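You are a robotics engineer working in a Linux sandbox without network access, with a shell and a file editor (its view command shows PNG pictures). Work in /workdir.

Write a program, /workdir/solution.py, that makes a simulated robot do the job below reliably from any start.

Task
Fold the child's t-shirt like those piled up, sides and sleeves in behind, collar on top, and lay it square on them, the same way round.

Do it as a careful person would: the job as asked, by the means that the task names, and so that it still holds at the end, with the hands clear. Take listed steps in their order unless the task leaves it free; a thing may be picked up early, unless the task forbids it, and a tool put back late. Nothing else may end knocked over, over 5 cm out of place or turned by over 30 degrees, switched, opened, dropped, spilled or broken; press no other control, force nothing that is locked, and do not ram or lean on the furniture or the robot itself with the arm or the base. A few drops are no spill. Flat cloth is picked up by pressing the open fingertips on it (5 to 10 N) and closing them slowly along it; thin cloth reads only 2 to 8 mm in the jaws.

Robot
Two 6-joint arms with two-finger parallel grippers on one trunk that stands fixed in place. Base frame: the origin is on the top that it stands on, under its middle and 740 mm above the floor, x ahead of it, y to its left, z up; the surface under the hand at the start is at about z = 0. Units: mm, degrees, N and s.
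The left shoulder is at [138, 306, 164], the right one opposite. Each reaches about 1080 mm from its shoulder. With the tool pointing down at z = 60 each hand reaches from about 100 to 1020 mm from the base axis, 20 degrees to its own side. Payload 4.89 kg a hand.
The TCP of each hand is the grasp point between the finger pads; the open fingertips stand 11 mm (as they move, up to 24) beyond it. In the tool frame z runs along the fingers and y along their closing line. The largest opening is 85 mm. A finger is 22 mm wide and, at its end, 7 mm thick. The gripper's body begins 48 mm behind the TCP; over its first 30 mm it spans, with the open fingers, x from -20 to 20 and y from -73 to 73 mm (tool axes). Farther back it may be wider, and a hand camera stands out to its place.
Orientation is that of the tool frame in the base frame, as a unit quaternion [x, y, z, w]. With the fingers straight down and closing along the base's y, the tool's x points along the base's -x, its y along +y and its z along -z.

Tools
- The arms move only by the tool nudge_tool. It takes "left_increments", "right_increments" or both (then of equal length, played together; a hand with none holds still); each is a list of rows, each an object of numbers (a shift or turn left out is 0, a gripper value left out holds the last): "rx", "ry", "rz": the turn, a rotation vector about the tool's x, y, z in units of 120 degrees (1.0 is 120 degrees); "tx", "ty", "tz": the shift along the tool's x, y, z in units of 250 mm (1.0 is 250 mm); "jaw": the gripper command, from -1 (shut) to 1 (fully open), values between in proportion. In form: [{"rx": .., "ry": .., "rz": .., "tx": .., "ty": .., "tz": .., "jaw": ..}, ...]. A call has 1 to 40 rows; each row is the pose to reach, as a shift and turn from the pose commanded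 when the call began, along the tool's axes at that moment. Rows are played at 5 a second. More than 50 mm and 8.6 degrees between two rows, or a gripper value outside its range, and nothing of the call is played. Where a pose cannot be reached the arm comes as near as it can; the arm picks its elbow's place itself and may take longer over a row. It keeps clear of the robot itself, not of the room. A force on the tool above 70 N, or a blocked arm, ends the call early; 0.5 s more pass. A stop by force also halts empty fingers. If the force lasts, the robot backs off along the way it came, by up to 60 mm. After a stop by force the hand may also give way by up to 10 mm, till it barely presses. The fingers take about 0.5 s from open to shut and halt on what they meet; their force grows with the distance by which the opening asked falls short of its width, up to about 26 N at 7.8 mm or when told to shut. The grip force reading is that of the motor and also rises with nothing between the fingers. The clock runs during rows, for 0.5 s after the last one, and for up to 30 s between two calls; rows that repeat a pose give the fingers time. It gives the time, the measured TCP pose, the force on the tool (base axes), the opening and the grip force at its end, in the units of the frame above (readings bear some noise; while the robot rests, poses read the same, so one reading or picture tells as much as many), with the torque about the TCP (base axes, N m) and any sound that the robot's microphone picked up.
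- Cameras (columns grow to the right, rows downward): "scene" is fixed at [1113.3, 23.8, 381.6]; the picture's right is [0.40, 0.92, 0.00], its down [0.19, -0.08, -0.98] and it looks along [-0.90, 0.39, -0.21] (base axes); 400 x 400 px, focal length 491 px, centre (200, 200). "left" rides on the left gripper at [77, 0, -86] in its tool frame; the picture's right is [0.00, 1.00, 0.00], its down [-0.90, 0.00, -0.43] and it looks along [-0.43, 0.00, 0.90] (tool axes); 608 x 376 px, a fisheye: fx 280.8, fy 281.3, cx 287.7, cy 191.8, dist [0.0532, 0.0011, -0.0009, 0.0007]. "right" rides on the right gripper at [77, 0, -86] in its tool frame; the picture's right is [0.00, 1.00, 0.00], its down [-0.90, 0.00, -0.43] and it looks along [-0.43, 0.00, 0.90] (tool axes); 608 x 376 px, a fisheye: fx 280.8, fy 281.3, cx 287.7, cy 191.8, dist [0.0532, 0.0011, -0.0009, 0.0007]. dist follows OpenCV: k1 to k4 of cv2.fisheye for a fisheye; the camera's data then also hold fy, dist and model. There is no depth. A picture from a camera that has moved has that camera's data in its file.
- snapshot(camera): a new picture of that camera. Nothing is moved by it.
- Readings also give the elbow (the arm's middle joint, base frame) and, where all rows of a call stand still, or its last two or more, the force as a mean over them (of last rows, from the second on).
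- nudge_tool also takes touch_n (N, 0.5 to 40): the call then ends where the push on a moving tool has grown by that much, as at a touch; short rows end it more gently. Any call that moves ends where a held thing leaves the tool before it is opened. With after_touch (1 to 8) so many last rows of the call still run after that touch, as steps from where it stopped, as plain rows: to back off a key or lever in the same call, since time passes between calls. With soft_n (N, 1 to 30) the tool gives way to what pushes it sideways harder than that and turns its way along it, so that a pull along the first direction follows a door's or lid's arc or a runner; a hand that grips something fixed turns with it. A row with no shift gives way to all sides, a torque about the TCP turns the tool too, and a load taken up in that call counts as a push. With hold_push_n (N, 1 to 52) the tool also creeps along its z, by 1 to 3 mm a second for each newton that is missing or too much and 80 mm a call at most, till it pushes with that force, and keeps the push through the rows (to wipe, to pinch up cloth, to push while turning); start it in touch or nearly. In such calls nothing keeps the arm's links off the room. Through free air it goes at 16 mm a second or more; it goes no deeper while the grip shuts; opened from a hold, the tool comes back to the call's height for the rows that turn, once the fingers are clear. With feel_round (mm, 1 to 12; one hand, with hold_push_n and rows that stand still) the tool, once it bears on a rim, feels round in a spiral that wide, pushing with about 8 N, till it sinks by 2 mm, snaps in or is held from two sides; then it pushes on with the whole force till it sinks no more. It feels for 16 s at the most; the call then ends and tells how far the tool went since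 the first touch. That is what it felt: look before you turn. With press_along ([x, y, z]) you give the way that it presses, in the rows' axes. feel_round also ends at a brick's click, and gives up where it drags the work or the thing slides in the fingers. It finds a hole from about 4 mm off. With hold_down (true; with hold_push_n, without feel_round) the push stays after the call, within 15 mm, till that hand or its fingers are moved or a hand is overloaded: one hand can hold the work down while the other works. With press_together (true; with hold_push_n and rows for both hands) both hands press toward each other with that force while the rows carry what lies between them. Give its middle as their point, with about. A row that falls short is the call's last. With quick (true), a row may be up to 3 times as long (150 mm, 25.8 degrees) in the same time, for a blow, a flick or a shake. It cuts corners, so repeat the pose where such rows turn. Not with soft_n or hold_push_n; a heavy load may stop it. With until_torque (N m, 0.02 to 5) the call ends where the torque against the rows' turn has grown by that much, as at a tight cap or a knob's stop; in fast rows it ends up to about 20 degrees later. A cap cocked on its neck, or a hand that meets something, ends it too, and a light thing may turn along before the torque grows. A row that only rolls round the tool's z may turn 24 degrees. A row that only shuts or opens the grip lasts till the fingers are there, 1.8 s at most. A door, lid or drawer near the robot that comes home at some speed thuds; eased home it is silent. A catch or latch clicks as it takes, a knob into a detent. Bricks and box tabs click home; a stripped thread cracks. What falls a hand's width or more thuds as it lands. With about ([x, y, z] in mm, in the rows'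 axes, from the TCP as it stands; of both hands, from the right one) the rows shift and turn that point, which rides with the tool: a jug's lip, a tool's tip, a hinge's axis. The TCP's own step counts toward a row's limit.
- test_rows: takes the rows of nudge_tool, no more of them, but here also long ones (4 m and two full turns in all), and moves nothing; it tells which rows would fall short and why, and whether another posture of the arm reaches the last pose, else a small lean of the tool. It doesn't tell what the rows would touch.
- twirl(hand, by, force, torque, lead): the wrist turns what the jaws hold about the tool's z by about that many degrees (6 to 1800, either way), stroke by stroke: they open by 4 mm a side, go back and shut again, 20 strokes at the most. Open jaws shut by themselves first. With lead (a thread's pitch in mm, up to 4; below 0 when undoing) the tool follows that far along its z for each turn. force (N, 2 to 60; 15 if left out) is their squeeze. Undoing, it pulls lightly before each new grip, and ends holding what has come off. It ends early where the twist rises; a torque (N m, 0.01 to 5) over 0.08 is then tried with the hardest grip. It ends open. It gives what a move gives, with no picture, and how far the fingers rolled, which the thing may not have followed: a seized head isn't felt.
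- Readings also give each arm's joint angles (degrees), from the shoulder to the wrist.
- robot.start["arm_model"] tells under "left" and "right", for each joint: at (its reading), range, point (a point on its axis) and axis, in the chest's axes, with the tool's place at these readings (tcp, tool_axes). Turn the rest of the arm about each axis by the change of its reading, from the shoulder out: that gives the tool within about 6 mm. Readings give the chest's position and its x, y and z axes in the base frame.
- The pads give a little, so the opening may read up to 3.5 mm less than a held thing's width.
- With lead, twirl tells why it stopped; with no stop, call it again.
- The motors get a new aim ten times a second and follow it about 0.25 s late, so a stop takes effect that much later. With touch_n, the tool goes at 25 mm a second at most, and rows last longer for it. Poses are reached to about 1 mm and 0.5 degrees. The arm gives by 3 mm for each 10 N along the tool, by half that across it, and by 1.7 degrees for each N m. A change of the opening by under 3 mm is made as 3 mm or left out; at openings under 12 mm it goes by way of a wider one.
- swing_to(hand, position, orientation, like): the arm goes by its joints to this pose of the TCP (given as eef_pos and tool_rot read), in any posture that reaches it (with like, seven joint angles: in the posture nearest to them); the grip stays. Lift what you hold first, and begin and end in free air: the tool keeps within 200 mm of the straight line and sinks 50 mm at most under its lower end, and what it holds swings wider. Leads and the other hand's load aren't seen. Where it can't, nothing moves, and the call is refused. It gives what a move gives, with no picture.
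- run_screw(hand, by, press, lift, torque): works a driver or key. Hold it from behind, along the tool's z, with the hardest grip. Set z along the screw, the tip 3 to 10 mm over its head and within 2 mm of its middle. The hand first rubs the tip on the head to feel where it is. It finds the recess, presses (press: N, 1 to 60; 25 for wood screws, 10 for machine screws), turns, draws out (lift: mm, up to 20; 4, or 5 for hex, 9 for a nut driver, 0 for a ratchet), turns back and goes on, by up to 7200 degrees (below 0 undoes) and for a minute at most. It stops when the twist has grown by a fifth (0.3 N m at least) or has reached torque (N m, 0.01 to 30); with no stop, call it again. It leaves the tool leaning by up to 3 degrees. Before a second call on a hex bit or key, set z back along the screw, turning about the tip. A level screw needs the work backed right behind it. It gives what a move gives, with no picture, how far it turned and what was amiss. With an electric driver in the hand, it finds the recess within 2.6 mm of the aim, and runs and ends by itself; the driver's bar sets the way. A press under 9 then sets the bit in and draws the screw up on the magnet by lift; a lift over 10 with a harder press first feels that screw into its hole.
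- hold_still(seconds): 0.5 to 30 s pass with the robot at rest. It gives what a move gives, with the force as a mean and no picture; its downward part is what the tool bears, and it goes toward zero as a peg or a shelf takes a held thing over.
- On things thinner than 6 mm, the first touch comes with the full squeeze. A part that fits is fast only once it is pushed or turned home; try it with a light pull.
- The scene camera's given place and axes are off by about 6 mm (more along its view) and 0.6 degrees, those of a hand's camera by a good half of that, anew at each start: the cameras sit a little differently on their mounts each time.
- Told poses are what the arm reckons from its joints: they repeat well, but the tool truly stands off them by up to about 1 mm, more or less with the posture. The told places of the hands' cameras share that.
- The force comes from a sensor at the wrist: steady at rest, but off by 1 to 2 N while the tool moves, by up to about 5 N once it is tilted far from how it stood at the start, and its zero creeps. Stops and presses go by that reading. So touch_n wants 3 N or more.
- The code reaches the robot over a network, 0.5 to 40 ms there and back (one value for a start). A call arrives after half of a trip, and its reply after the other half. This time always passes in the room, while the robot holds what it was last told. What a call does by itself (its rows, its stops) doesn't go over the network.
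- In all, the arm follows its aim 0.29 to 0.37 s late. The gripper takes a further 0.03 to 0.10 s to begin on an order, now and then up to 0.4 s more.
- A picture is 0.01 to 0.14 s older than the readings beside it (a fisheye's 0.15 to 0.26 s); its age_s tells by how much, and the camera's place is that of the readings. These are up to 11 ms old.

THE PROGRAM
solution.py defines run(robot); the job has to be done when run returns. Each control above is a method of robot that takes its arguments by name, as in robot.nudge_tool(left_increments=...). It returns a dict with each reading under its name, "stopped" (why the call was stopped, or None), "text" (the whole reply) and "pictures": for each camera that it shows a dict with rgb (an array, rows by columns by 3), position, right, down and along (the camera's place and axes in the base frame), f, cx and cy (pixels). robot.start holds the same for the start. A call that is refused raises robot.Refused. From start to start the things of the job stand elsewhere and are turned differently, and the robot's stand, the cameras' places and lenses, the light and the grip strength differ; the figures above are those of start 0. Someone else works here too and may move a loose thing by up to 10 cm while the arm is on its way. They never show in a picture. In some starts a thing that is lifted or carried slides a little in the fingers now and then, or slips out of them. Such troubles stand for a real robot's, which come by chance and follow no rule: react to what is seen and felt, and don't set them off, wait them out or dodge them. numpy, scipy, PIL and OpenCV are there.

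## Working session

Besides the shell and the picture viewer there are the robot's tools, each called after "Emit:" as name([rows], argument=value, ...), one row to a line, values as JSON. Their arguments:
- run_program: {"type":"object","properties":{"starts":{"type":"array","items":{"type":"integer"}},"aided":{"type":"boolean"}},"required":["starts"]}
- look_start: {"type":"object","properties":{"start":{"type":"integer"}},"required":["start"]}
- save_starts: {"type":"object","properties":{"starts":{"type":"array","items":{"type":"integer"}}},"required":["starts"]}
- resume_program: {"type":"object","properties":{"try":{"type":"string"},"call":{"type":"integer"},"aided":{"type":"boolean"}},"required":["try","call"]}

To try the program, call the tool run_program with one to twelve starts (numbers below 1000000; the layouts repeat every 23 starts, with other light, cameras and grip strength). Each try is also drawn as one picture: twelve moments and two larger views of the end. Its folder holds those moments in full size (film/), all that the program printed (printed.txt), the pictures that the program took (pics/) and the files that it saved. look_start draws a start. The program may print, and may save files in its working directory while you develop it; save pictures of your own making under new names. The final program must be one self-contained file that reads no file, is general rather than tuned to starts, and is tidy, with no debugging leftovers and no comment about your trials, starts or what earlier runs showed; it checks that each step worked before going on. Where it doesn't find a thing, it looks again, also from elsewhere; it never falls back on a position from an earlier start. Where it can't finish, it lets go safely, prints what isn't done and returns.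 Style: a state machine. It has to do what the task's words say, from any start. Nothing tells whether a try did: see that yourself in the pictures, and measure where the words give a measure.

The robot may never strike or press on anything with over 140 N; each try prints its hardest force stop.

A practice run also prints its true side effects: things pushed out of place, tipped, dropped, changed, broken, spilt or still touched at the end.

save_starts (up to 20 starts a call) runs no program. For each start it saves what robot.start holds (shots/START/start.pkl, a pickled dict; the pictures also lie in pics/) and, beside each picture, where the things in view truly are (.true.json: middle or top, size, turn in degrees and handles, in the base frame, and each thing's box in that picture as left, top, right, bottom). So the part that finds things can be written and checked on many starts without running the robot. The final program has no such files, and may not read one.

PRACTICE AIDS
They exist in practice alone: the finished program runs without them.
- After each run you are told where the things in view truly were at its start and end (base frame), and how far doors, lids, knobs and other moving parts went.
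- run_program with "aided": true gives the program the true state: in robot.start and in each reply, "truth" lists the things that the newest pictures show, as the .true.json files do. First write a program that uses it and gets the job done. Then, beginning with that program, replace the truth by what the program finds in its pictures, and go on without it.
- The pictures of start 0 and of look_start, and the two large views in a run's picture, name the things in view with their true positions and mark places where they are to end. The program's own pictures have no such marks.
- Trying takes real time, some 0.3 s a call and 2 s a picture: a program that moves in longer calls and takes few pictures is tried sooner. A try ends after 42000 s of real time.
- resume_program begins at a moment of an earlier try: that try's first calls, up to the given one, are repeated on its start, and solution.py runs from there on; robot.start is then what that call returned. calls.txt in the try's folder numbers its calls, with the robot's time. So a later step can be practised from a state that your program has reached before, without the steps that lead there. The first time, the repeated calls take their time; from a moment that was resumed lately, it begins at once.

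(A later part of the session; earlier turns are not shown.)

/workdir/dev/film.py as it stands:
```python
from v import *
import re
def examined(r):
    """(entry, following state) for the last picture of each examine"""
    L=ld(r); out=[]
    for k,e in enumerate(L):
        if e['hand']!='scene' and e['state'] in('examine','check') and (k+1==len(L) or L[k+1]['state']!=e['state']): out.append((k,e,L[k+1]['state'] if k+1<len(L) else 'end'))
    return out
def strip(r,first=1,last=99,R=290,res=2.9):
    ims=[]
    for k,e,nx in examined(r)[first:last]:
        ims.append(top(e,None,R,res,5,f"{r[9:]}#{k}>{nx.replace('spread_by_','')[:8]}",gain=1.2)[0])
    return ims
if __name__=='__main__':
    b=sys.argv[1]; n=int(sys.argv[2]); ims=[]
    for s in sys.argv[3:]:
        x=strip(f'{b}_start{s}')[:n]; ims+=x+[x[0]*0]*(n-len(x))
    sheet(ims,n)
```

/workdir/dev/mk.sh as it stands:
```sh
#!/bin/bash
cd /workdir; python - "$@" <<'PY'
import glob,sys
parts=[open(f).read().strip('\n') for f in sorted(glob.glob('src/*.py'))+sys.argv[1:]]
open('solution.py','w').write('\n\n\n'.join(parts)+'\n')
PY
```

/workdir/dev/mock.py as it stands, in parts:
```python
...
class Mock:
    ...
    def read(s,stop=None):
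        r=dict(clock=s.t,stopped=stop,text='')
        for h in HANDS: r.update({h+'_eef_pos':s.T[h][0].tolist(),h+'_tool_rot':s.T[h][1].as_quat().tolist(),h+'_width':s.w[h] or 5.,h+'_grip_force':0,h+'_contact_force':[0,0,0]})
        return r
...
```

```bash
cd /workdir && sed -n 1130,1664p solution.py
```

```text
def hem_trouble(ground, frame):
    """How cramped the arms would be in going on with a shirt that is laid down by its cuffs in this frame."""
    x = HEM_CORNER[0] - HEM_MARGIN
    grips = [Grip(frame.place((side * x, 235)), frame.place((side, 1)) - frame.origin) for side in (-1, 1)]
    moves = spreading(ground, grips, frame.origin, hem_drape(2 * x + 25, HEM_MARGIN), {False: 0}, False)
    return 0.5 * trouble(moves, folding_trouble, -HOPELESS)


# ---------------------------------------------------------------- handling cloth

def opening_rows(key, outward, widths, heights):
    """Poses that keep the inner fingertip where the shut tips of a key pose are while the jaws change."""
    edge, closing, fingers = orientation(key).as_matrix().T
    closing = closing * np.sign(closing[:2] @ outward)
    return np.array([key + np.r_[fingers * (FINGERTIP - finger_reach(width)) + closing * width / 2
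                                 + [0, 0, height + 11 * abs(edge[2])], 0, 0, 0]
                     for width, height in zip(widths, heights)])


class Hands(Arms):
    """The ways in which the hands take cloth, carry it and let it go."""

    def picture(self, hand):
        data = self.robot.snapshot(camera=hand)["pictures"][hand]
        return Picture(data, hand, {h: self.measured(h) for h in HANDS}, {h: self.width(h) for h in HANDS})

    def hover(self, carries):
        """Bring the hands above their grips, and park a hand that has none."""
        goals = {h: parked(h) for h in HANDS}
        for hand, carry in carries.items():
            goals[hand] = opening_rows(carry.keys[0], carry.grip.outward, [carry.opening], [0])[0]
            goals[hand][2] = TRAVEL_HEIGHT
        self.travel(goals, {hand: carry.opening for hand, carry in carries.items()})

    def pinch(self, carries, height):
        """Press the open fingertips on the cloth at this height, draw them shut along it and lift a little."""
        widths = PINCH_WIDTH * np.array([1, 1, 1, 1, 1, 1, 0.75, 0.5, 0.25, 0, 0, 0, 0, 0])
        heights = height + np.array([88, 48, 18, 5, 0.2, 0, 0, 0, 0, 0, 0.1, 0.2, 0.3, 12])
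        rows = {h: opening_rows(c.keys[0], c.grip.outward, widths, heights) for h, c in carries.items()}
        stopped = self.play(rows, dict.fromkeys(carries, widths))
        if stopped:
            raise Setback(stopped)

    def check_grips(self, hands, least=THINNEST):
        for hand in hands:
            if not self.holds(hand, least):
                raise Setback("the %s hand holds too little cloth" % hand)

    def follow(self, carries, first, last=None, shift=ROW_SHIFT):
        """Carry the cloth through some of the key poses."""
        self.move({h: carry.keys[first:last] for h, carry in carries.items()}, shift=shift)
        self.check_grips(carries)

    def draw_taut(self, carries):
        """Move the hands apart till the cloth pulls, and keep them a little nearer than that from there on."""
        left, right = (carries[hand].keys for hand in HANDS)
        if self.move({hand: carry.keys[-2:-1] for hand, carry in carries.items()}, shift=10, touch_n=3):
            across = left[-2:, :2] - right[-2:, :2]
            spare = np.maximum(length(across) - length(self.aim["left"][:2] - self.aim["right"][:2]) + 8, 0)
            left[-2:, :2] -= unit(across) * spare[:, None] / 2
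            right[-2:, :2] += unit(across) * spare[:, None] / 2
        self.check_grips(carries)

    def let_go(self, carries):
        """Open, and stroke the pinched ridge flat on the way out."""
        rows = {}
        for hand, carry in carries.items():
            low = opening_rows(self.aim[hand], carry.leave, [10, 20, 30, 30], [0, 0, 0, 0.2])
            sweep = [low[-1] + np.r_[carry.leave * carry.stroke * part, up, 0, 0, 0]
                     for part, up in ((0.35, 1), (0.7, 3), (0.95, 20), (1, 50))]
            rows[hand] = np.vstack([low, sweep])
        stopped = self.play(rows, dict.fromkeys(carries, [30] * 8))
        if stopped:
            raise Setback(stopped)

    def push(self, pushes):
        """Come down with shut fingers, go slowly through the key poses with their lowest edge, and rise again."""
        self.hover(pushes)
        keys = {}
        for hand, push in pushes.items():
            edge = abs(orientation(push.keys[0]).as_matrix()[2, :2]) @ [11, 7]
            keys[hand] = push.keys + [0, 0, edge, 0, 0, 0]
        down = {h: k[0] + np.outer([88, 44, 12, 0], [0, 0, 1, 0, 0, 0]) for h, k in keys.items()}
        up = {h: k[-1] + np.outer([25, 60], [0, 0, 1, 0, 0, 0]) for h, k in keys.items()}
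        along_cloth = rows_through({h: [k[0], *k] for h, k in keys.items()}, 12)
        stopped = self.play({h: np.vstack([down[h], along_cloth[h], up[h]]) for h in keys})
        if stopped:
            raise Setback(stopped)

    def release(self, hands):
        """Open these hands where they are and draw them up."""
        if hands:
            self.play({h: self.aim[h] + np.outer([1, 2, 3, 25, 50], [0, 0, 1, 0, 0, 0]) for h in hands},
                      dict.fromkeys(hands, PINCH_WIDTH))

    def put_down(self):
        """Lower whatever the hands hold and let it go."""
        holding = [h for h in HANDS if self.holds(h)]
        if holding:
            self.play(rows_through({h: [self.aim[h], raised(self.aim[h], min(self.aim[h][2], PILE_TOP + 30))]
                                    for h in holding}))
        self.release([h for h in HANDS if self.shut[h]])


# ---------------------------------------------------------------- the job

MOST_MOVES, MOST_STEPS = 50, 240
FLAP = 65.0  # the width of the strip that is tucked in at the hem
PAT_LEVEL = 58.0  # how far below the collar the sides are patted in


class Job:
    """The state machine: each state does one step and returns the next state."""

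    def __init__(self, robot):
        self.hands = Hands(robot)
        self.table, self.pile, self.where = [], None, WORK_CENTRE
        self.sight = self.kite = self.tips = self.hem = self.cuffs = self.sheet = self.box = None
        self.face_up, self.tucked, self.halved, self.stacked = False, [], False, False
        self.ends, self.history, self.pats = [], [], 0
        self.failures = collections.Counter()
        self.state, self.missing = self.survey, "the shirt is not folded and on the pile"

    def run(self):
        for _ in range(MOST_STEPS):
            try:
                self.state = self.state()
            except (Setback, ValueError) as setback:
                print("%s: %s" % (self.state.__name__, setback))
                self.failures[self.state.__name__] += 3 if isinstance(setback, NoRoom) else 1
                self.state = self.recover
            if self.state is None:
                break
        self.hands.put_down()
        with contextlib.suppress(Setback):
            self.hands.travel({hand: parked(hand) for hand in HANDS})
        print("not done: " + self.missing if self.missing else "done: the shirt lies folded on the pile")

    # ------------------------------------------------------------ looking

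    def look(self, place, height, attempt=0):
        """A picture from above a place, or from as near as a hand gets; each further attempt is from elsewhere."""
        views, attempt = [], attempt + self.failures[self.state.__name__]
        for nearer, yaw, back in itertools.product((0, 120, 240, 400), (0, -40, 40, -90, 90), (15, 90)):
            spot = place + nearer * unit(WORK_CENTRE - place) - back * towards(yaw)
            for hand in sorted(HANDS, key=lambda h: length(place - SHOULDER[h][:2])):
                goals = {OTHER[hand]: parked(OTHER[hand]), hand: pose(spot, height, yaw, 10 * towards(yaw))}
                if len(views) <= attempt and margins(goals, OPEN).min() > ROOMY:
                    views.append((hand, goals))
        if not views:
            raise Setback("no hand can look at the place")
        hand, goals = views[-1]
        self.hands.travel(goals, {hand: OPEN})
        return self.hands.picture(hand)

    def follow_pile(self, picture, least_shift):
        """Take the pile's place from a picture if that shows it well; returns whether it does."""
        for frame, match in find_piles(Sight(picture, self.pile.origin, 260, PILE_TOP - 5)):
            shift = length(frame.origin - self.pile.origin)
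            if match > 0.7 and shift < 140:
                if shift >= least_shift:
                    self.pile = frame
                return True
        return False

    def shirt_in(self, picture, centre, half, z):
        """What a picture shows of the shirt alone, or None."""
        sight = Sight(picture, centre, half, z)
        box = self.pile.place(mirrored([PILE_SIZE / [2, -2] + [6, -4], PILE_SIZE / 2 + [6, 2]]))
        corners = sight.behind(np.vstack([at_height(box, 0.0), at_height(box, PILE_TOP)]))
        pile = sight.plan.fill(cv2.convexHull(corners.astype(np.float32))[:, 0])
        return sight if sight.keep_largest(~pile & (table_margin(self.table, sight.plan.points) > -60)) else None

    def see_shirt(self):
        """Look until the whole shirt is in view from nearly straight above; failing that, take the fullest view."""
        attempt, partial = 0, []
        for _ in range(7):
            picture = self.look(self.where, 480, attempt)
            self.follow_pile(picture, 15)
            sight = self.shirt_in(picture, self.where, 420, 14.0 if self.halved else 5.0)
            if sight:
                rim = sight.plan.outline(sight.cloth)
                centre = (rim.min(0) + rim.max(0)) / 2
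                shift, self.where = length(centre - self.where), centre
                if shift < 110 and np.mean(~sight.shows(rim)) <= 0.01 + 0.03 * attempt:
                    return sight
                partial.append(sight)
            if not sight or shift < 50:
                attempt += 1
        return max(partial, key=lambda sight: sight.cloth.sum(), default=None)

    def survey(self):
        """Find the table's edges, the pile and the shirt."""
        hands, pictures = self.hands, []
        if hands.reading is hands.robot.start:
            widths = {h: hands.width(h) for h in HANDS}
            pictures += [Picture(hands.reading["pictures"][h], h, hands.aim, widths) for h in HANDS]
        for place, yaw in (((330, 230), 0), ((400, 280), 45), ((450, 200), -30)):
            hands.travel({h: pose(np.multiply(place, [1, SIDE[h]]), 520, yaw * SIDE[h], 8 * towards(yaw * SIDE[h]))
                          for h in HANDS}, dict.fromkeys(HANDS, OPEN))
            pictures += [hands.picture(h) for h in HANDS]
            piles = [pile for p in pictures for pile in find_piles(Sight(p, (450, 0), 800, PILE_TOP - 5))
                     if self.pile is None or length(pile[0].origin - self.pile.origin) < 140]
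            if piles:
                self.pile = max(piles, key=lambda pile: pile[1])[0]
            if self.pile:
                self.table = self.table or find_table(
                    pictures, np.array([SHOULDER[h][:2] for h in HANDS] + [self.pile.origin]))
                sights = [s for s in (self.shirt_in(p, (450, 0), 800, 30.0) for p in pictures[-2:]) if s]
                if sights:
                    self.where = max(sights, key=lambda s: s.cloth.sum()).points().mean(0)
                    return self.examine
        if self.history and not self.failures["lift_off"]:
            return self.lift_off
        self.missing = "the shirt was not found" if self.pile else "the pile was not found"
        return None

    def examine(self):
        """Look at the shirt and choose the most advanced step that it is ready for."""
        if self.stacked:
            return self.check
        if len(self.history) >= MOST_MOVES or self.failures["draw_out"] > 15:
            return None
        self.sight = self.see_shirt()
        if self.sight is None:
            return self.survey
        self.kite = next(iter(self.sight.kites()), None)
        for step in itertools.chain(self.folding_steps(), self.spreading_steps()):
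            if self.failures[step.__name__] < 3 and self.history[-2:] != [step.__name__] * 2:
                return step
        return self.draw_out

    def folding_steps(self):
        """The folding steps that the shirt in view is ready for, best first."""
        if self.kite and self.halved:
            self.box = Box(self.sight, self.kite)
            if self.box.is_folded():
                yield from (self.stack, self.turn_packet)
        elif self.kite:
            sheet = self.sheet = Sheet(self.sight, self.kite, self.tucked)
            if sheet.is_smooth() and (sheet.sleeves_out or self.tucked or self.history[-2:] == ["spread_by_hem"] * 2):
                if sheet.loose:
                    yield self.tuck_again
                if max(sheet.excess.values()) < 32:
                    yield self.tuck_side if len(self.tucked) < 2 else self.fold_in_half

    def spreading_steps(self):
        """The ways to spread the shirt in view out further, best first; any folds in it are given up."""
        sight, kite, self.tucked, self.halved = self.sight, self.kite, [], False
        self.tips = find_tips(sight)
        self.hem = find_hem(sight, self.tips, kite)
        collar_fallen_over = self.hem and self.hem.own(sight.points())[:, 1].max() < 345
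        glimpse = kite or next(iter(sight.kites(50)), None)
        if self.hem and glimpse:
            self.face_up = abs(wrap(glimpse.collar - self.hem.collar)) < 90
        elif not collar_fallen_over:
            self.face_up = bool(kite)
        frame = self.hem or (kite and Frame(kite.place(-SHIRT_KITE), kite.collar))
        self.cuffs = frame and find_cuffs(sight, frame)
        if self.hem and self.face_up:
            laid_by_hem = self.history[-1:] in (["spread_by_hem"], ["unroll_hem"])
            rolled = laid_by_hem and kite and 14 < SHIRT_KITE[1] - self.hem.own(kite.origin)[1] < 55
            yield self.unroll_hem if rolled else self.spread_by_hem
        if self.cuffs:
            yield self.spread_by_cuffs
        if self.hem:
            yield self.spread_by_hem
        if len(self.ends) == 1:
            yield self.spread_by_ends
        if len(self.ends) == 2:
            yield self.spread_by_corner

    # ------------------------------------------------------------ taking hold and laying down

    def ground(self):
        return Ground(self.table, self.pile)

    def can_pinch(self, grip):
        """Whether both fingertips would stand on the table, clear of the pile."""
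        fingers = grip.place + np.outer([0, PINCH_WIDTH], grip.outward)
        return pile_margin(self.pile, fingers).min() > 14 and table_margin(self.table, fingers).min() > -5

    def grip_at(self, tip, bite=TIP_BITE):
        """A pinch that takes a tip, turned aside or farther in where the pile or the table's edge is near; or None."""
        grips = (Grip(tip.place - (bite + deeper) * tip.outward, turned(tip.outward, turn))
                 for deeper in (0, 12, 24, 36) for turn in (0, -35, 35))
        return next(filter(self.can_pinch, grips), None)

    def choose(self, *kinds, sequel=None, tries=8, good=-math.inf):
        """The best possible move; each further kind of move is considered only while no good one is found."""
        found = []
        for moves in kinds:
            if not any(move.merit > good for move in found):
                moves = [move for move in moves if all(self.can_pinch(carry.grip) for carry in move.carries.values())]
                with contextlib.suppress(NoRoom):
                    found.append(best_move(moves, self.hands.can_follow, sequel, tries))
        if not found:
            raise NoRoom("the arms have no room for the move")
        return max(found, key=lambda move: move.merit)

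    def has_moved(self, hand, place):
        """Whether the shirt's outline round a place differs from what was seen before."""
        near = Sight(self.hands.picture(hand), place, 180, self.sight.z)
        rim = self.sight.plan.outline(self.sight.cloth)
        rim = rim[(length(rim - place) < 80) & near.shows(rim) & (pile_margin(self.pile, rim) > 40)]
        return len(rim) > 10 and np.percentile(abs(near.depth_at(rim)), 70) > 20

    def take(self, move, height=-1.0, least=THINNEST):
        """Pinch the cloth for a move, if it still lies as it was seen; a repeated attempt presses harder."""
        self.hands.hover(move.carries)
        hand, carry = next(iter(move.carries.items()))
        if self.has_moved(hand, carry.grip.place):
            self.ends = []
            raise Setback("the shirt is no longer where it was seen")
        self.hands.pinch(move.carries, height - 0.7 * min(self.failures[self.state.__name__], 3))
        self.hands.check_grips(move.carries, least)
        self.ends = []
        self.history.append(self.state.__name__)

    def lay(self, move, first, shift, middle):
        """Go through the last key poses of a move and let go; the cloth's middle is so far from the hands."""
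        self.where = move.frame.place((0, middle))
        self.hands.way_back = {hand: carry.keys[-2] for hand, carry in move.carries.items()}
        self.hands.follow(move.carries, first, shift=shift)
        self.hands.let_go(move.carries)
        self.failures.clear()

    # ------------------------------------------------------------ spreading the shirt out

    def lay_in_line(self, move):
        """Lift the shirt by one hand and lay it down stretched out."""
        self.face_up, self.tucked, self.halved, self.stacked = False, [], False, False
        self.hands.follow(move.carries, 1, -1)
        self.lay(move, -1, 40, 190)
        self.ends = [carry.keys[-1, :2] for carry in move.carries.values()]
        return self.examine

    def draw_out(self):
        """Take a corner in one hand and lay the shirt down in a line from it."""
        middle = self.sight.plan.place(np.unravel_index(self.sight.depth.argmax(), self.sight.depth.shape))
        grips = [*map(self.grip_at, self.tips), Grip(middle, (0, 1))]
        grips = [grip for grip in grips if grip and self.can_pinch(grip)]
        if not grips:
            raise NoRoom("the shirt lies where it cannot be pinched")
        move = self.choose(drawing_out(self.ground(), grips[self.failures["draw_out"] // 2 % len(grips)]))
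        self.take(move)
        return self.lay_in_line(move)

    def spread(self, tips, drape, flips, sequel=None, bite=TIP_BITE):
        """Take two tips, draw the cloth taut between them in the air and lay it down as a sheet."""
        ground, grips, body = self.ground(), [self.grip_at(tip, bite) for tip in tips], self.sight.points().mean(0)
        if None in grips:
            raise NoRoom("a corner lies where it cannot be pinched")
        kinds = [spreading(ground, grips, body, drape, flips, cramped)
                 for cramped in (False, True)[:1 + (drape.span > CRAMPED_SPAN)]]
        move = self.choose(*kinds, sequel=sequel, good=-15)
        self.take(move)
        self.hands.follow(move.carries, 1, -2)
        self.hands.draw_taut(move.carries)
        self.lay(move, -2, 35, 0.45 * drape.hang)
        self.ends = [carry.keys[-1, :2] for carry in move.carries.values()]
        self.face_up ^= move.flip
        return self.examine

    def spread_by_ends(self):
        """Take the end that the shirt was drawn out by, and the end farthest from it."""
        held = farthest_tip(self.sight, self.ends[0], 80, unit(self.ends[0] - self.sight.points().mean(0)))
        if held is None or not self.tips:
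            return self.draw_out
        far = max(self.tips, key=lambda tip: length(tip.place - held.place) - 5 * tip.flaw)
        span = max(length(far.place - held.place) - 20, 400)
        shape = [(-span / 2 - 10, -20), (span / 2 + 10, -20), (150, 220), (90, 265), (-120, 190)]
        drape = Drape(span, 25, 260, shape, [(10 - span / 2, 10), (105, 220)])
        return self.spread([held, far], drape, {False: 0, True: 0})

    def spread_by_corner(self):
        """Take a corner that has come to lie open, and the farther of the ends that were held last."""
        first, second = self.ends
        free = [tip for tip in self.tips if abs(left_of(unit(second - first)) @ (tip.place - first)) > 110]
        if not free:
            return self.draw_out
        if length(free[0].place - first) < length(free[0].place - second):
            first, second = second, first
        held = farthest_tip(self.sight, first, 80, unit(first - second))
        if held is None:
            return self.draw_out
        self.cuffs = [held, free[0]]
        return self.spread_by_cuffs()

    def spread_by_cuffs(self):
        """Take both sleeves and let the body fall open below them; turn it over unless its front is up."""
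        span = length(self.cuffs[0].place - self.cuffs[1].place)
        shape = mirrored([(50, -60), (span / 2 + 10, -15), (span / 2 - 30, 50), (140, 70), (145, 265)])
        drape = Drape(span, 30, 300, shape, mirrored([(120, 225)]))
        sequel = functools.partial(hem_trouble, self.ground())
        return self.spread(self.cuffs, drape, {not self.face_up: 0, self.face_up: -40}, sequel)

    def spread_by_hem(self):
        """Take both corners of the hem and lay the shirt out flat, where the arms have room to fold it."""
        bite = TIP_BITE if self.face_up else TURNOVER_BITE
        tips = []
        for side in (-1, 1):
            way = self.hem.place(unit([side, -1])) - self.hem.origin
            tips.append(farthest_tip(self.sight, self.hem.place(side * HEM_CORNER), 70, way))
            tips[-1].outward = way
        drape = hem_drape(length(tips[0].place - tips[1].place) + 28 - 1.4 * bite, 0.7 * bite)
        return self.spread(tips, drape, {not self.face_up: 0}, folding_trouble, bite)

    def unroll_hem(self):
        """Brush open a hem that has come to lie rolled back."""
        self.history.append("unroll_hem")
        self.hands.push(best_move(unrolling(self.hem), self.hands.can_follow).carries)
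        return self.examine

    # ------------------------------------------------------------ folding

    def tuck(self, side):
        """Fold a side and its sleeve in behind, so that the print and the collar come into the middle."""
        sheet = self.sheet
        if side in self.tucked:
            hem_line, from_kite = FOLD_LINE - 7, FOLD_LINE - 9
        else:
            hem_line = np.clip(sheet.hem[side] - FLAP, 72, 83)
            from_kite = np.clip((FOLD_LINE + sheet.chest[-side]) / 2 - 2, 77, 86) if self.tucked else FOLD_LINE + 1
        move = self.choose(tucking(sheet.frame, side, (hem_line, from_kite + side * sheet.kite[0])))
        self.take(move, least=2.2)
        self.hands.follow(move.carries, 1, 2, shift=30)
        self.lay(move, 2, 25, 190)
        return self.examine

    def tuck_side(self):
        """Tuck in a side that is still open."""
        side = -self.tucked[0] if self.tucked else 1
        state = self.tuck(side)
        self.tucked.append(side)
        return state

    def tuck_again(self):
        """Tuck in a side once more that has come out too wide."""
        return self.tuck(self.sheet.loose[0])

    def lift_packet(self, move, height):
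        self.take(move, height, 4.0)
        self.hands.follow(move.carries, 1, -1, shift=35)

    def make_ready(self, packet, height):
        """Lay a packet on the table where the arms have room to take it to the pile."""
        def sequel(fold):
            return trouble(stacking(Packet(fold, packet.width, packet.size), self.pile))

        kinds = [readying(self.ground(), packet, self.pile, wider) for wider in (0, packet.inset - 18)]
        move = self.choose(*kinds, sequel=sequel, tries=5)
        self.lift_packet(move, height)
        self.halved = True
        self.lay(move, -1, 25, packet.size / 2)
        return self.examine

    def fold_in_half(self):
        """Lift the strip by its waist and lay it down with the hem half below."""
        strip = Box(self.sight, self.kite)
        line = strip.length - (SHIRT[:, 1].max() - WAIST_LINE)
        fold = Frame(strip.frame.place((0, line)), strip.frame.collar)
        return self.make_ready(Packet(fold, strip.width, strip.length - line, RIDGE, STRIP_INSET), 1.0)

    def packet(self):
        return Packet(self.box.frame, self.box.base, self.box.length)

    def turn_packet(self):
        """Move the folded shirt to a handier place, if the arms cannot take it to the pile from where it is."""
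        return self.make_ready(self.packet(), 2.0)

    def stack(self):
        """Measure the pile from above and lay the folded shirt on it."""
        if not any(self.follow_pile(self.look(self.pile.origin, 330, attempt), 0) for attempt in range(3)):
            raise Setback("the pile is not in view")
        packet = self.packet()
        move = self.choose(stacking(packet, self.pile))
        self.lift_packet(move, 2.0)
        self.stacked, self.pats = True, 0
        self.lay(move, -1, 25, packet.size / 2)
        return self.check

    def check(self):
        """Make sure that the shirt lies square on the pile, with nothing sticking out."""
        for attempt in range(3):
            self.sight = Sight(self.look(self.pile.origin, 330, attempt), self.pile.origin, 260, PILE_TOP + 16)
            for kite in self.sight.kites() if self.sight.keep_largest() else []:
                self.box = Box(self.sight, kite)
                square = self.box.is_square_on(self.pile)
                self.missing = None if square else self.missing
                if 14 + 8 * self.pats * square < self.box.flare < 70 and self.pats < 3:
                    return self.pat_square
                if square:
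                    return None
        self.missing = "the shirt does not lie neatly folded on the pile"
        return self.lift_off if len(self.history) < MOST_MOVES - 10 else None

    def pat_square(self):
        """Push the shoulders in, which spread while the packet hung; they spring back part of the way."""
        self.missing, self.pats = "the shirt is not squared up on the pile", self.pats + 1
        level = self.pile.own(self.box.frame.place((0, self.box.length - PAT_LEVEL)))[1]
        width = max(self.box.base - 14 - 7 * self.pats, 132)
        self.hands.push(best_move(patting(self.pile, level, width), self.hands.can_follow).carries)
        return self.check

    # ------------------------------------------------------------ after a setback

    def lift_off(self):
        """Take the shirt off the pile to begin again."""
        self.stacked = self.stacked and self.failures["lift_off"] < 2
        ground, grips = self.ground(), [Grip(self.pile.origin, towards(self.pile.collar + turn)) for turn in (0, 90)]
        move = best_move([move for grip in grips for move in drawing_out(ground, grip)], self.hands.can_follow)
        self.take(move, PILE_TOP)
        return self.lay_in_line(move)

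    def recover(self):
        """Put down whatever the hands still hold, without dropping it."""
        hands = self.hands
        if self.failures["recover"] > 1:
            hands.put_down()
        holding = [h for h in HANDS if hands.holds(h) and hands.aim[h][2] > 90][:1]
        hands.release([h for h in HANDS if h not in holding and (hands.shut[h] or hands.aim[h][2] < 90)])
        hands.make_room()
        if not holding:
            return self.examine
        hand = holding[0]
        hands.travel({OTHER[hand]: parked(OTHER[hand]), hand: raised(hands.aim[hand], max(hands.aim[hand][2], 400))})
        hands.travel({hand: pose(WORK_CENTRE, 450)})
        move = best_move(drawing_out(self.ground(), Grip(WORK_CENTRE, (0, 1)), holding), hands.can_follow)
        move.carries[hand].keys[1, 2] = 450
        return self.lay_in_line(move)


def run(robot):
    Job(robot).run()
```

```bash
cd /workdir && python - <<'E'
import re,glob
for f in glob.glob('src/*.py'):
    s=open(f).read(); t=re.sub(r'\n{4,}','\n\n\n',s)
    if t!=s: open(f,'w').write(t); print('fixed',f)
E
dev/mk.sh && python -c "import ast;ast.parse(open('solution.py').read())" && wc -l solution.py && md5sum solution.py && cp -r src dev/src_023 && cp solution.py dev/solution_023.py && python -c "print([(s,s%23) for s in (391,392,394,395,397,398,400,402,404,406,409,412)])"
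```

```text
fixed src/60_plan.py
1663 solution.py
76e37b6750e6a1dc4b81b2ae2d927b81  solution.py
[(391, 0), (392, 1), (394, 3), (395, 4), (397, 6), (398, 7), (400, 9), (402, 11), (404, 13), (406, 15), (409, 18), (412, 21)]
```

Emit:
run_program(starts=[391,392,394,395,397,398,400,402,404,406,409,412])

```text
start 391: the program ran to its end; ended at 226 s after 118 calls; force stops 0; side effects: none; picture: runs/023_start391/film.png
truly, at the start (base frame, mm): small t-shirt middle [474.0, 533.0, 32.0], its own corners (two of the hem, then the upper outer ends) [[561.0, 481.0, 6.0], [511.0, 555.0, 2.0], [479.0, 634.0, 3.0], [428.0, 444.0, 1.0]], the middle of its top edge [380.0, 583.0, 9.0], 23% lying open; folded t-shirt middle [708.0, 291.0, 30.0], turned 42.0 degrees
truly, at the end (base frame, mm): small t-shirt middle [709.0, 288.0, 55.0], its own corners (two of the hem, then the upper outer ends) [[631.0, 317.0, 46.0], [696.0, 356.0, 57.0], [674.0, 319.0, 47.0], [692.0, 317.0, 57.0]], the middle of its top edge [648.0, 357.0, 42.0], 28% lying open
done: the shirt lies folded on the pile

start 392: the program ran to its end; ended at 209 s after 111 calls; force stops 0; side effects: none; picture: runs/023_start392/film.png
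truly, at the start (base frame, mm): small t-shirt middle [481.0, 508.0, 32.0], its own corners (two of the hem, then the upper outer ends) [[581.0, 496.0, 6.0], [505.0, 543.0, 2.0], [443.0, 602.0, 3.0], [476.0, 407.0, 1.0]], the middle of its top edge [375.0, 514.0, 9.0], 23% lying open; folded t-shirt middle [671.0, 322.0, 30.0], turned 57.0 degrees; folded t-shirt middle [670.0, 316.0, 10.0], turned 55.0 degrees
truly, at the end (base frame, mm): small t-shirt middle [673.0, 327.0, 55.0], its own corners (two of the hem, then the upper outer ends) [[589.0, 345.0, 46.0], [624.0, 385.0, 48.0], [659.0, 368.0, 60.0], [653.0, 355.0, 66.0]], the middle of its top edge [590.0, 381.0, 41.0], 28% lying open
done: the shirt lies folded on the pile

start 394: the program ran to its end; ended at 362 s after 183 calls; force stops 0; side effects: none; picture: runs/023_start394/film.png
truly, at the start (base frame, mm): small t-shirt middle [488.0, 551.0, 32.0], its own corners (two of the hem, then the upper outer ends) [[570.0, 492.0, 6.0], [526.0, 570.0, 2.0], [502.0, 652.0, 3.0], [434.0, 466.0, 1.0]], the middle of its top edge [399.0, 609.0, 9.0], 23% lying open; folded t-shirt middle [706.0, 291.0, 30.0], turned 53.0 degrees; folded t-shirt middle [705.0, 286.0, 10.0], turned 52.0 degrees
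truly, at the end (base frame, mm): small t-shirt middle [706.0, 296.0, 51.0], its own corners (two of the hem, then the upper outer ends) [[608.0, 321.0, 51.0], [638.0, 370.0, 51.0], [654.0, 319.0, 46.0], [700.0, 317.0, 55.0]], the middle of its top edge [643.0, 355.0, 49.0], 29% lying open
done: the shirt lies folded on the pile

start 395: the program ran to its end; ended at 225 s after 118 calls; force stops 0; side effects: none; picture: runs/023_start395/film.png
truly, at the start (base frame, mm): small t-shirt middle [485.0, 547.0, 32.0], its own corners (two of the hem, then the upper outer ends) [[577.0, 504.0, 6.0], [519.0, 572.0, 2.0], [479.0, 648.0, 3.0], [448.0, 453.0, 1.0]], the middle of its top edge [386.0, 586.0, 9.0], 23% lying open; folded t-shirt middle [718.0, 303.0, 30.0], turned 39.0 degrees; folded t-shirt middle [719.0, 299.0, 10.0], turned 37.0 degrees
truly, at the end (base frame, mm): small t-shirt middle [722.0, 305.0, 54.0], its own corners (two of the hem, then the upper outer ends) [[651.0, 331.0, 56.0], [732.0, 417.0, 48.0], [681.0, 333.0, 48.0], [707.0, 365.0, 62.0]], the middle of its top edge [661.0, 378.0, 42.0], 28% lying open
done: the shirt lies folded on the pile

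start 397: the program ran to its end; ended at 285 s after 120 calls; force stops 0; side effects: none; picture: runs/023_start397/film.png
truly, at the start (base frame, mm): small t-shirt middle [623.0, -423.0, 32.0], its own corners (two of the hem, then the upper outer ends) [[554.0, -498.0, 6.0], [636.0, -464.0, 2.0], [721.0, -449.0, 3.0], [544.0, -360.0, 1.0]], the middle of its top edge [690.0, -342.0, 9.0], 23% lying open; folded t-shirt middle [397.0, -633.0, 30.0], turned -46.0 degrees; folded t-shirt middle [393.0, -634.0, 10.0], turned -48.0 degrees
truly, at the end (base frame, mm): small t-shirt middle [388.0, -641.0, 53.0], its own corners (two of the hem, then the upper outer ends) [[401.0, -559.0, 44.0], [508.0, -665.0, 20.0], [434.0, -606.0, 47.0], [428.0, -620.0, 57.0]], the middle of its top edge [452.0, -560.0, 42.0], 30% lying open; folded t-shirt middle [388.0, -629.0, 30.0], turned -43.0 degrees; folded t-shirt middle [393.0, -633.0, 10.0], turned -47.0 degrees
done: the shirt lies folded on the pile

start 398: the program ran to its end; ended at 230 s after 118 calls; force stops 0; side effects: none; picture: runs/023_start398/film.png
truly, at the start (base frame, mm): small t-shirt middle [477.0, 497.0, 32.0], its own corners (two of the hem, then the upper outer ends) [[574.0, 467.0, 6.0], [507.0, 527.0, 2.0], [457.0, 596.0, 3.0], [454.0, 399.0, 1.0]], the middle of its top edge [374.0, 522.0, 9.0], 23% lying open; folded t-shirt middle [701.0, 311.0, 30.0], turned 37.0 degrees
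truly, at the end (base frame, mm): small t-shirt middle [697.0, 316.0, 53.0], its own corners (two of the hem, then the upper outer ends) [[623.0, 363.0, 51.0], [686.0, 419.0, 51.0], [657.0, 348.0, 48.0], [705.0, 354.0, 53.0]], the middle of its top edge [632.0, 388.0, 46.0], 29% lying open
done: the shirt lies folded on the pile

start 400: the program ran to its end; ended at 280 s after 140 calls; force stops 0; side effects: none; picture: runs/023_start400/film.png
truly, at the start (base frame, mm): small t-shirt middle [602.0, -412.0, 32.0], its own corners (two of the hem, then the upper outer ends) [[556.0, -503.0, 6.0], [626.0, -448.0, 2.0], [703.0, -410.0, 3.0], [509.0, -373.0, 1.0]], the middle of its top edge [644.0, -315.0, 9.0], 23% lying open; folded t-shirt middle [404.0, -604.0, 30.0], turned -44.0 degrees; folded t-shirt middle [401.0, -604.0, 10.0], turned -46.0 degrees
truly, at the end (base frame, mm): small t-shirt middle [404.0, -613.0, 54.0], its own corners (two of the hem, then the upper outer ends) [[413.0, -537.0, 53.0], [498.0, -575.0, 45.0], [417.0, -565.0, 52.0], [442.0, -608.0, 58.0]], the middle of its top edge [478.0, -546.0, 42.0], 29% lying open; folded t-shirt middle [404.0, -604.0, 30.0], turned -44.0 degrees; folded t-shirt middle [401.0, -604.0, 10.0], turned -46.0 degrees
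stack: the right hand holds too little cloth
stack: the right hand holds too little cloth
done: the shirt lies folded on the pile

start 402: the program ran to its end; ended at 466 s after 166 calls; force stops 0; side effects: none; picture: runs/023_start402/film.png
truly, at the start (base frame, mm): small t-shirt middle [189.0, 210.0, 32.0], its own corners (two of the hem, then the upper outer ends) [[270.0, 149.0, 6.0], [228.0, 228.0, 2.0], [205.0, 311.0, 3.0], [134.0, 126.0, 1.0]], the middle of its top edge [102.0, 270.0, 9.0], 23% lying open; folded t-shirt middle [385.0, 43.0, 30.0], turned 26.0 degrees; folded t-shirt middle [388.0, 38.0, 10.0], turned 25.0 degrees
truly, at the end (base frame, mm): small t-shirt middle [389.0, 55.0, 54.0], its own corners (two of the hem, then the upper outer ends) [[287.0, 73.0, 25.0], [413.0, 118.0, 46.0], [360.0, 111.0, 43.0], [318.0, 129.0, 33.0]], the middle of its top edge [371.0, 156.0, 31.0], 30% lying open
done: the shirt lies folded on the pile

start 404: the program ran to its end; ended at 1320 s after 440 calls; force stops 0; side effects: none; picture: runs/023_start404/film.png
truly, at the start (base frame, mm): small t-shirt middle [208.0, 184.0, 32.0], its own corners (two of the hem, then the upper outer ends) [[298.0, 136.0, 6.0], [244.0, 207.0, 2.0], [208.0, 285.0, 3.0], [166.0, 92.0, 1.0]], the middle of its top edge [112.0, 229.0, 9.0], 23% lying open; folded t-shirt middle [420.0, 58.0, 30.0], turned 47.0 degrees; folded t-shirt middle [420.0, 55.0, 10.0], turned 46.0 degrees
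truly, at the end (base frame, mm): small t-shirt middle [412.0, 60.0, 52.0], its own corners (two of the hem, then the upper outer ends) [[348.0, 63.0, 50.0], [397.0, 154.0, 48.0], [367.0, 97.0, 46.0], [361.0, 89.0, 49.0]], the middle of its top edge [343.0, 133.0, 22.0], 31% lying open
stack: the arms have no room for the move
turn_packet: the right hand holds too little cloth
stack: the arms have no room for the move
turn_packet: the arms have no room for the move
spread_by_ends: the arms have no room for the move
done: the shirt lies folded on the pile

start 406: the program ran to its end; ended at 245 s after 114 calls; force stops 0; side effects: none; picture: runs/023_start406/film.png
truly, at the start (base frame, mm): small t-shirt middle [618.0, -416.0, 32.0], its own corners (two of the hem, then the upper outer ends) [[556.0, -496.0, 6.0], [635.0, -455.0, 2.0], [718.0, -432.0, 3.0], [534.0, -360.0, 1.0]], the middle of its top edge [677.0, -328.0, 9.0], 23% lying open; folded t-shirt middle [392.0, -604.0, 30.0], turned -61.0 degrees; folded t-shirt middle [387.0, -606.0, 10.0], turned -63.0 degrees
truly, at the end (base frame, mm): small t-shirt middle [398.0, -623.0, 51.0], its own corners (two of the hem, then the upper outer ends) [[456.0, -529.0, 51.0], [513.0, -626.0, 45.0], [453.0, -592.0, 48.0], [427.0, -620.0, 52.0]], the middle of its top edge [476.0, -574.0, 48.0], 30% lying open; folded t-shirt middle [392.0, -604.0, 30.0], turned -61.0 degrees; folded t-shirt middle [387.0, -606.0, 10.0], turned -63.0 degrees
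done: the shirt lies folded on the pile

start 409: the program ran to its end; ended at 284 s after 131 calls; force stops 0; side effects: none; picture: runs/023_start409/film.png
truly, at the start (base frame, mm): small t-shirt middle [535.0, -257.0, 32.0], its own corners (two of the hem, then the upper outer ends) [[457.0, -321.0, 6.0], [544.0, -299.0, 2.0], [629.0, -296.0, 3.0], [467.0, -183.0, 1.0]], the middle of its top edge [613.0, -185.0, 9.0], 23% lying open; folded t-shirt middle [294.0, -487.0, 30.0], turned -42.0 degrees; folded t-shirt middle [290.0, -487.0, 10.0], turned -43.0 degrees
truly, at the end (base frame, mm): small t-shirt middle [294.0, -488.0, 53.0], its own corners (two of the hem, then the upper outer ends) [[298.0, -393.0, 57.0], [387.0, -447.0, 58.0], [358.0, -452.0, 54.0], [328.0, -459.0, 48.0]], the middle of its top edge [361.0, -421.0, 47.0], 29% lying open; folded t-shirt middle [294.0, -487.0, 30.0], turned -42.0 degrees; folded t-shirt middle [290.0, -487.0, 10.0], turned -43.0 degrees
done: the shirt lies folded on the pile

start 412: the program ran to its end; ended at 257 s after 120 calls; force stops 0; side effects: none; picture: runs/023_start412/film.png
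truly, at the start (base frame, mm): small t-shirt middle [601.0, -324.0, 32.0], its own corners (two of the hem, then the upper outer ends) [[557.0, -415.0, 6.0], [626.0, -359.0, 2.0], [703.0, -320.0, 3.0], [508.0, -286.0, 1.0]], the middle of its top edge [642.0, -226.0, 9.0], 23% lying open; folded t-shirt middle [388.0, -528.0, 30.0], turned -29.0 degrees; folded t-shirt middle [382.0, -528.0, 10.0], turned -30.0 degrees
truly, at the end (base frame, mm): small t-shirt middle [391.0, -534.0, 52.0], its own corners (two of the hem, then the upper outer ends) [[389.0, -453.0, 59.0], [462.0, -466.0, 45.0], [404.0, -465.0, 51.0], [416.0, -511.0, 51.0]], the middle of its top edge [440.0, -450.0, 44.0], 29% lying open; folded t-shirt middle [388.0, -528.0, 30.0], turned -29.0 degrees; folded t-shirt middle [382.0, -528.0, 10.0], turned -30.0 degrees
done: the shirt lies folded on the pile
```

```bash
cd /workdir && cat dev/v.py dev/t16.py; ls runs/023_start397 runs/023_start397/film; ls runs/023_start397/pics | tail -8; tail -30 runs/023_start397/calls.txt | cut -c1-200; cat $(ls runs/023_start397/pics/*.json | tail -1)
```

```text
import sys; sys.path.insert(0,'/workdir')
import glob
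exec(''.join(open(f).read() for f in sorted(glob.glob('/workdir/src/*.py'))))
import pickle
def ld(r):
    f=open(f'/workdir/runs/{r}/log.pkl','rb'); L=[]
    while True:
        try: L.append(pickle.load(f))
        except EOFError: break
    return L[0] if isinstance(L[0],list) else L
def tee(truth):
    for t in truth or []:
        if t["name"] == "small t-shirt": return t
class FR:
    def __init__(s,r): s.start=r
def pic(e):
    if isinstance(e,tuple): e=dict(hand=e[1],data=e[2],reading=e[4])
    a=Arms(FR(e['reading']))
    return Picture(e['data'],e['hand'],a.aim,{h:a.width(h) for h in HANDS})
def truth(e): return tee(e[3] if isinstance(e,tuple) else e['truth'])
def u8(im): return np.clip(im,0,255).astype(np.uint8).copy()
def px(plan,p): return tuple(int(round(v)) for v in plan.cells(np.asarray(p)[:2])[::-1])
def poly(im,plan,P,c=(255,255,0),closed=True): cv2.polylines(im,[(plan.cells(P)[:,::-1]*8).round().astype(np.int32)],closed,c,1,cv2.LINE_AA,shift=3)
def centre(e):
    d=e['data']; p=np.array(d['position']); a=np.array(d['along']); c=p[:2]-a[:2]*p[2]/a[2]
    S=Sight(pic(e),c,420,5); ps=patches(S.cloth,1000)
    if not ps: return c
    m=min(ps,key=lambda m:length(S.plan.points[m].mean(0)-np.array(e.get('where',c)))); P=S.plan.points[m]
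    return (P.min(0)+P.max(0))/2
def top(e,c=None,R=270,res=1.5,z=5,lab='',marks=True,gain=1):
    t=truth(e); P=pic(e)
    if c is None: c=t['centre'] if t else centre(e)
    pl=Plan(c,R,res); im,ok=pl.project(P,z); im=u8(im*gain*np.where(ok,1,.6)[...,None])
    if t and marks:
        for p,n in zip(t['own_corners']+[t['neck']],['h0','h1','s2','s3','n']):
            u=px(pl,p); cv2.circle(im,u,2,(255,255,0),-1); cv2.putText(im,n,u,0,.4,(255,255,255))
    cv2.putText(im,str(lab),(3,15),0,.5,(255,255,0))
    return im,pl
def sheet(ims,n,name='a'):
    H=max(i.shape[0] for i in ims); W=max(i.shape[1] for i in ims)
    ims=[np.pad(i,((0,H-i.shape[0]),(0,W-i.shape[1]),(0,0))) for i in ims]
    ims+= [ims[0]*0]*(-len(ims)%n)
    cv2.imwrite(f'/workdir/view/{name}.png',np.vstack([np.hstack(ims[k:k+n]) for k in range(0,len(ims),n)])[:,:,::-1])
def shot(s,h):
    import json
    d=pickle.load(open(f'/workdir/shots/{s}/start.pkl','rb')); th={}
    for c in ['left','right','scene']:
        for t in json.load(open(f'/workdir/shots/{s}/pics/000_{c}.true.json'))['things']: th[t['name']]=t
    return dict(hand=h,data=d['pictures'][h],reading=d,truth=list(th.values()))
def hand_of(e): return e[1] if isinstance(e,tuple) else e['hand']
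def sight_of(e,c=None,z=4):
    t=truth(e); c=c if c is not None else t['centre'][:2]
    S=Sight(pic(e),c,340,z); ps=patches(S.cloth,50)
    S.keep(min(ps,key=lambda m:length(S.plan.points[m]-c).min())); return S
def render(S,gain=1.2,lab=''):
    im,ok=S.plan.project(S.picture,S.z); im=u8(im*gain*np.where(ok,1,.6)[...,None])
    cv2.putText(im,str(lab),(3,15),0,.45,(255,255,0)); return im
from v import *
from film import examined
def upright(e,F,z=8,R=150,res=0.75,lab='',cy=100):
    P=pic(e); g=np.stack(np.meshgrid(np.arange(-R,R,res),np.arange(R,-R,-res)+cy),-1); W=F.place(g)
    u,v=np.moveaxis(P.pixels(at_height(W,z)).astype(np.float32),-1,0); im=u8(cv2.remap(P.rgb,u,v,cv2.INTER_CUBIC)*1.3)
    def q(p): return (int((p[0]+R)/res),int((R+cy-p[1])/res))
    t=truth(e)
    if t:
      for p,n in zip(t['own_corners']+[t['neck']],['h0','h1','s2','s3','n']):
        cv2.circle(im,q(F.own(p[:2])),2,(255,255,0),-1); cv2.putText(im,n+':%d'%p[2],q(F.own(p[:2])),0,.4,(255,255,255))
    for x in(-90,90): cv2.line(im,q((x,-20)),q((x,0)),(255,0,0)); cv2.line(im,q((x,200)),q((x,220)),(255,0,0))
    cv2.putText(im,lab,(3,15),0,.5,(255,255,0)); return im
if __name__=='__main__':
  ims=[]
  for s in sys.argv[2:]:
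    r=f'{sys.argv[1]}_start{s}'; L=ld(r); ex=examined(r)
    for k,e,nx in ex:
        prev=[x['state'] for x in L[:k] if x['state']!='examine']
        if prev and prev[-1] in('fold_in_half','turn_packet','stack') and truth(e):
            S=sight_of(e,z=5 if e['state']=='examine' else 46); K=S.kites()
            if K:
                B=Box(S,K[0]); t=truth(e); print(s,k,round(B.width),round(B.length),{a:b for a,b in t.items() if a in('size','top_z','lies_open')})
                ims.append(upright(e,B.frame,S.z+3,lab=f'{s}#{k} w{B.width:.0f} l{B.length:.0f}'))
  sheet(ims,5)
runs/023_start397:
calls.txt
film
film.png
pics
printed.txt
solution.py

runs/023_start397/film:
00_0s.png
01_20s.png
02_32s.png
03_49s.png
04_75s.png
05_90s.png
06_112s.png
07_130s.png
08_162s.png
09_211s.png
10_238s.png
11_285s.png
121_left.json
121_left.png
129_right.json
129_right.png
137_right.json
137_right.png
145_right.json
145_right.png
91 214.3 s nudge_tool
92 214.3 s snapshot
93 221.3 s test_rows
94 221.3 s test_rows
95 225.2 s nudge_tool
96 225.2 s snapshot
97 228.7 s nudge_tool
98 234.7 s nudge_tool
99 237.8 s nudge_tool
100 240.1 s nudge_tool
101 240.2 s test_rows
102 247.5 s nudge_tool
103 247.6 s snapshot
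104 248.3 s test_rows
105 248.4 s test_rows
106 254.8 s nudge_tool
107 259.4 s nudge_tool
108 259.4 s test_rows
109 265.8 s nudge_tool
110 265.8 s snapshot
111 266.3 s test_rows
112 266.3 s test_rows
113 271.9 s nudge_tool
114 276.0 s nudge_tool
115 276.1 s test_rows
116 281.8 s nudge_tool
117 281.8 s snapshot
118 283.5 s nudge_tool
119 283.5 s test_rows
120 284.9 s nudge_tool
{"position": [327.7, -641.3, 447.9], "right": [-0.0032, 1.0, 0.0061], "down": [0.9629, 0.0015, 0.2699], "along": [0.2699, 0.0068, -0.9628], "f": 280.8, "cx": 287.7, "cy": 191.8, "fy": 281.3, "dist": [0.0532, 0.0011, -0.0009, 0.0007], "model": "fisheye", "age_s": 0.202}
```

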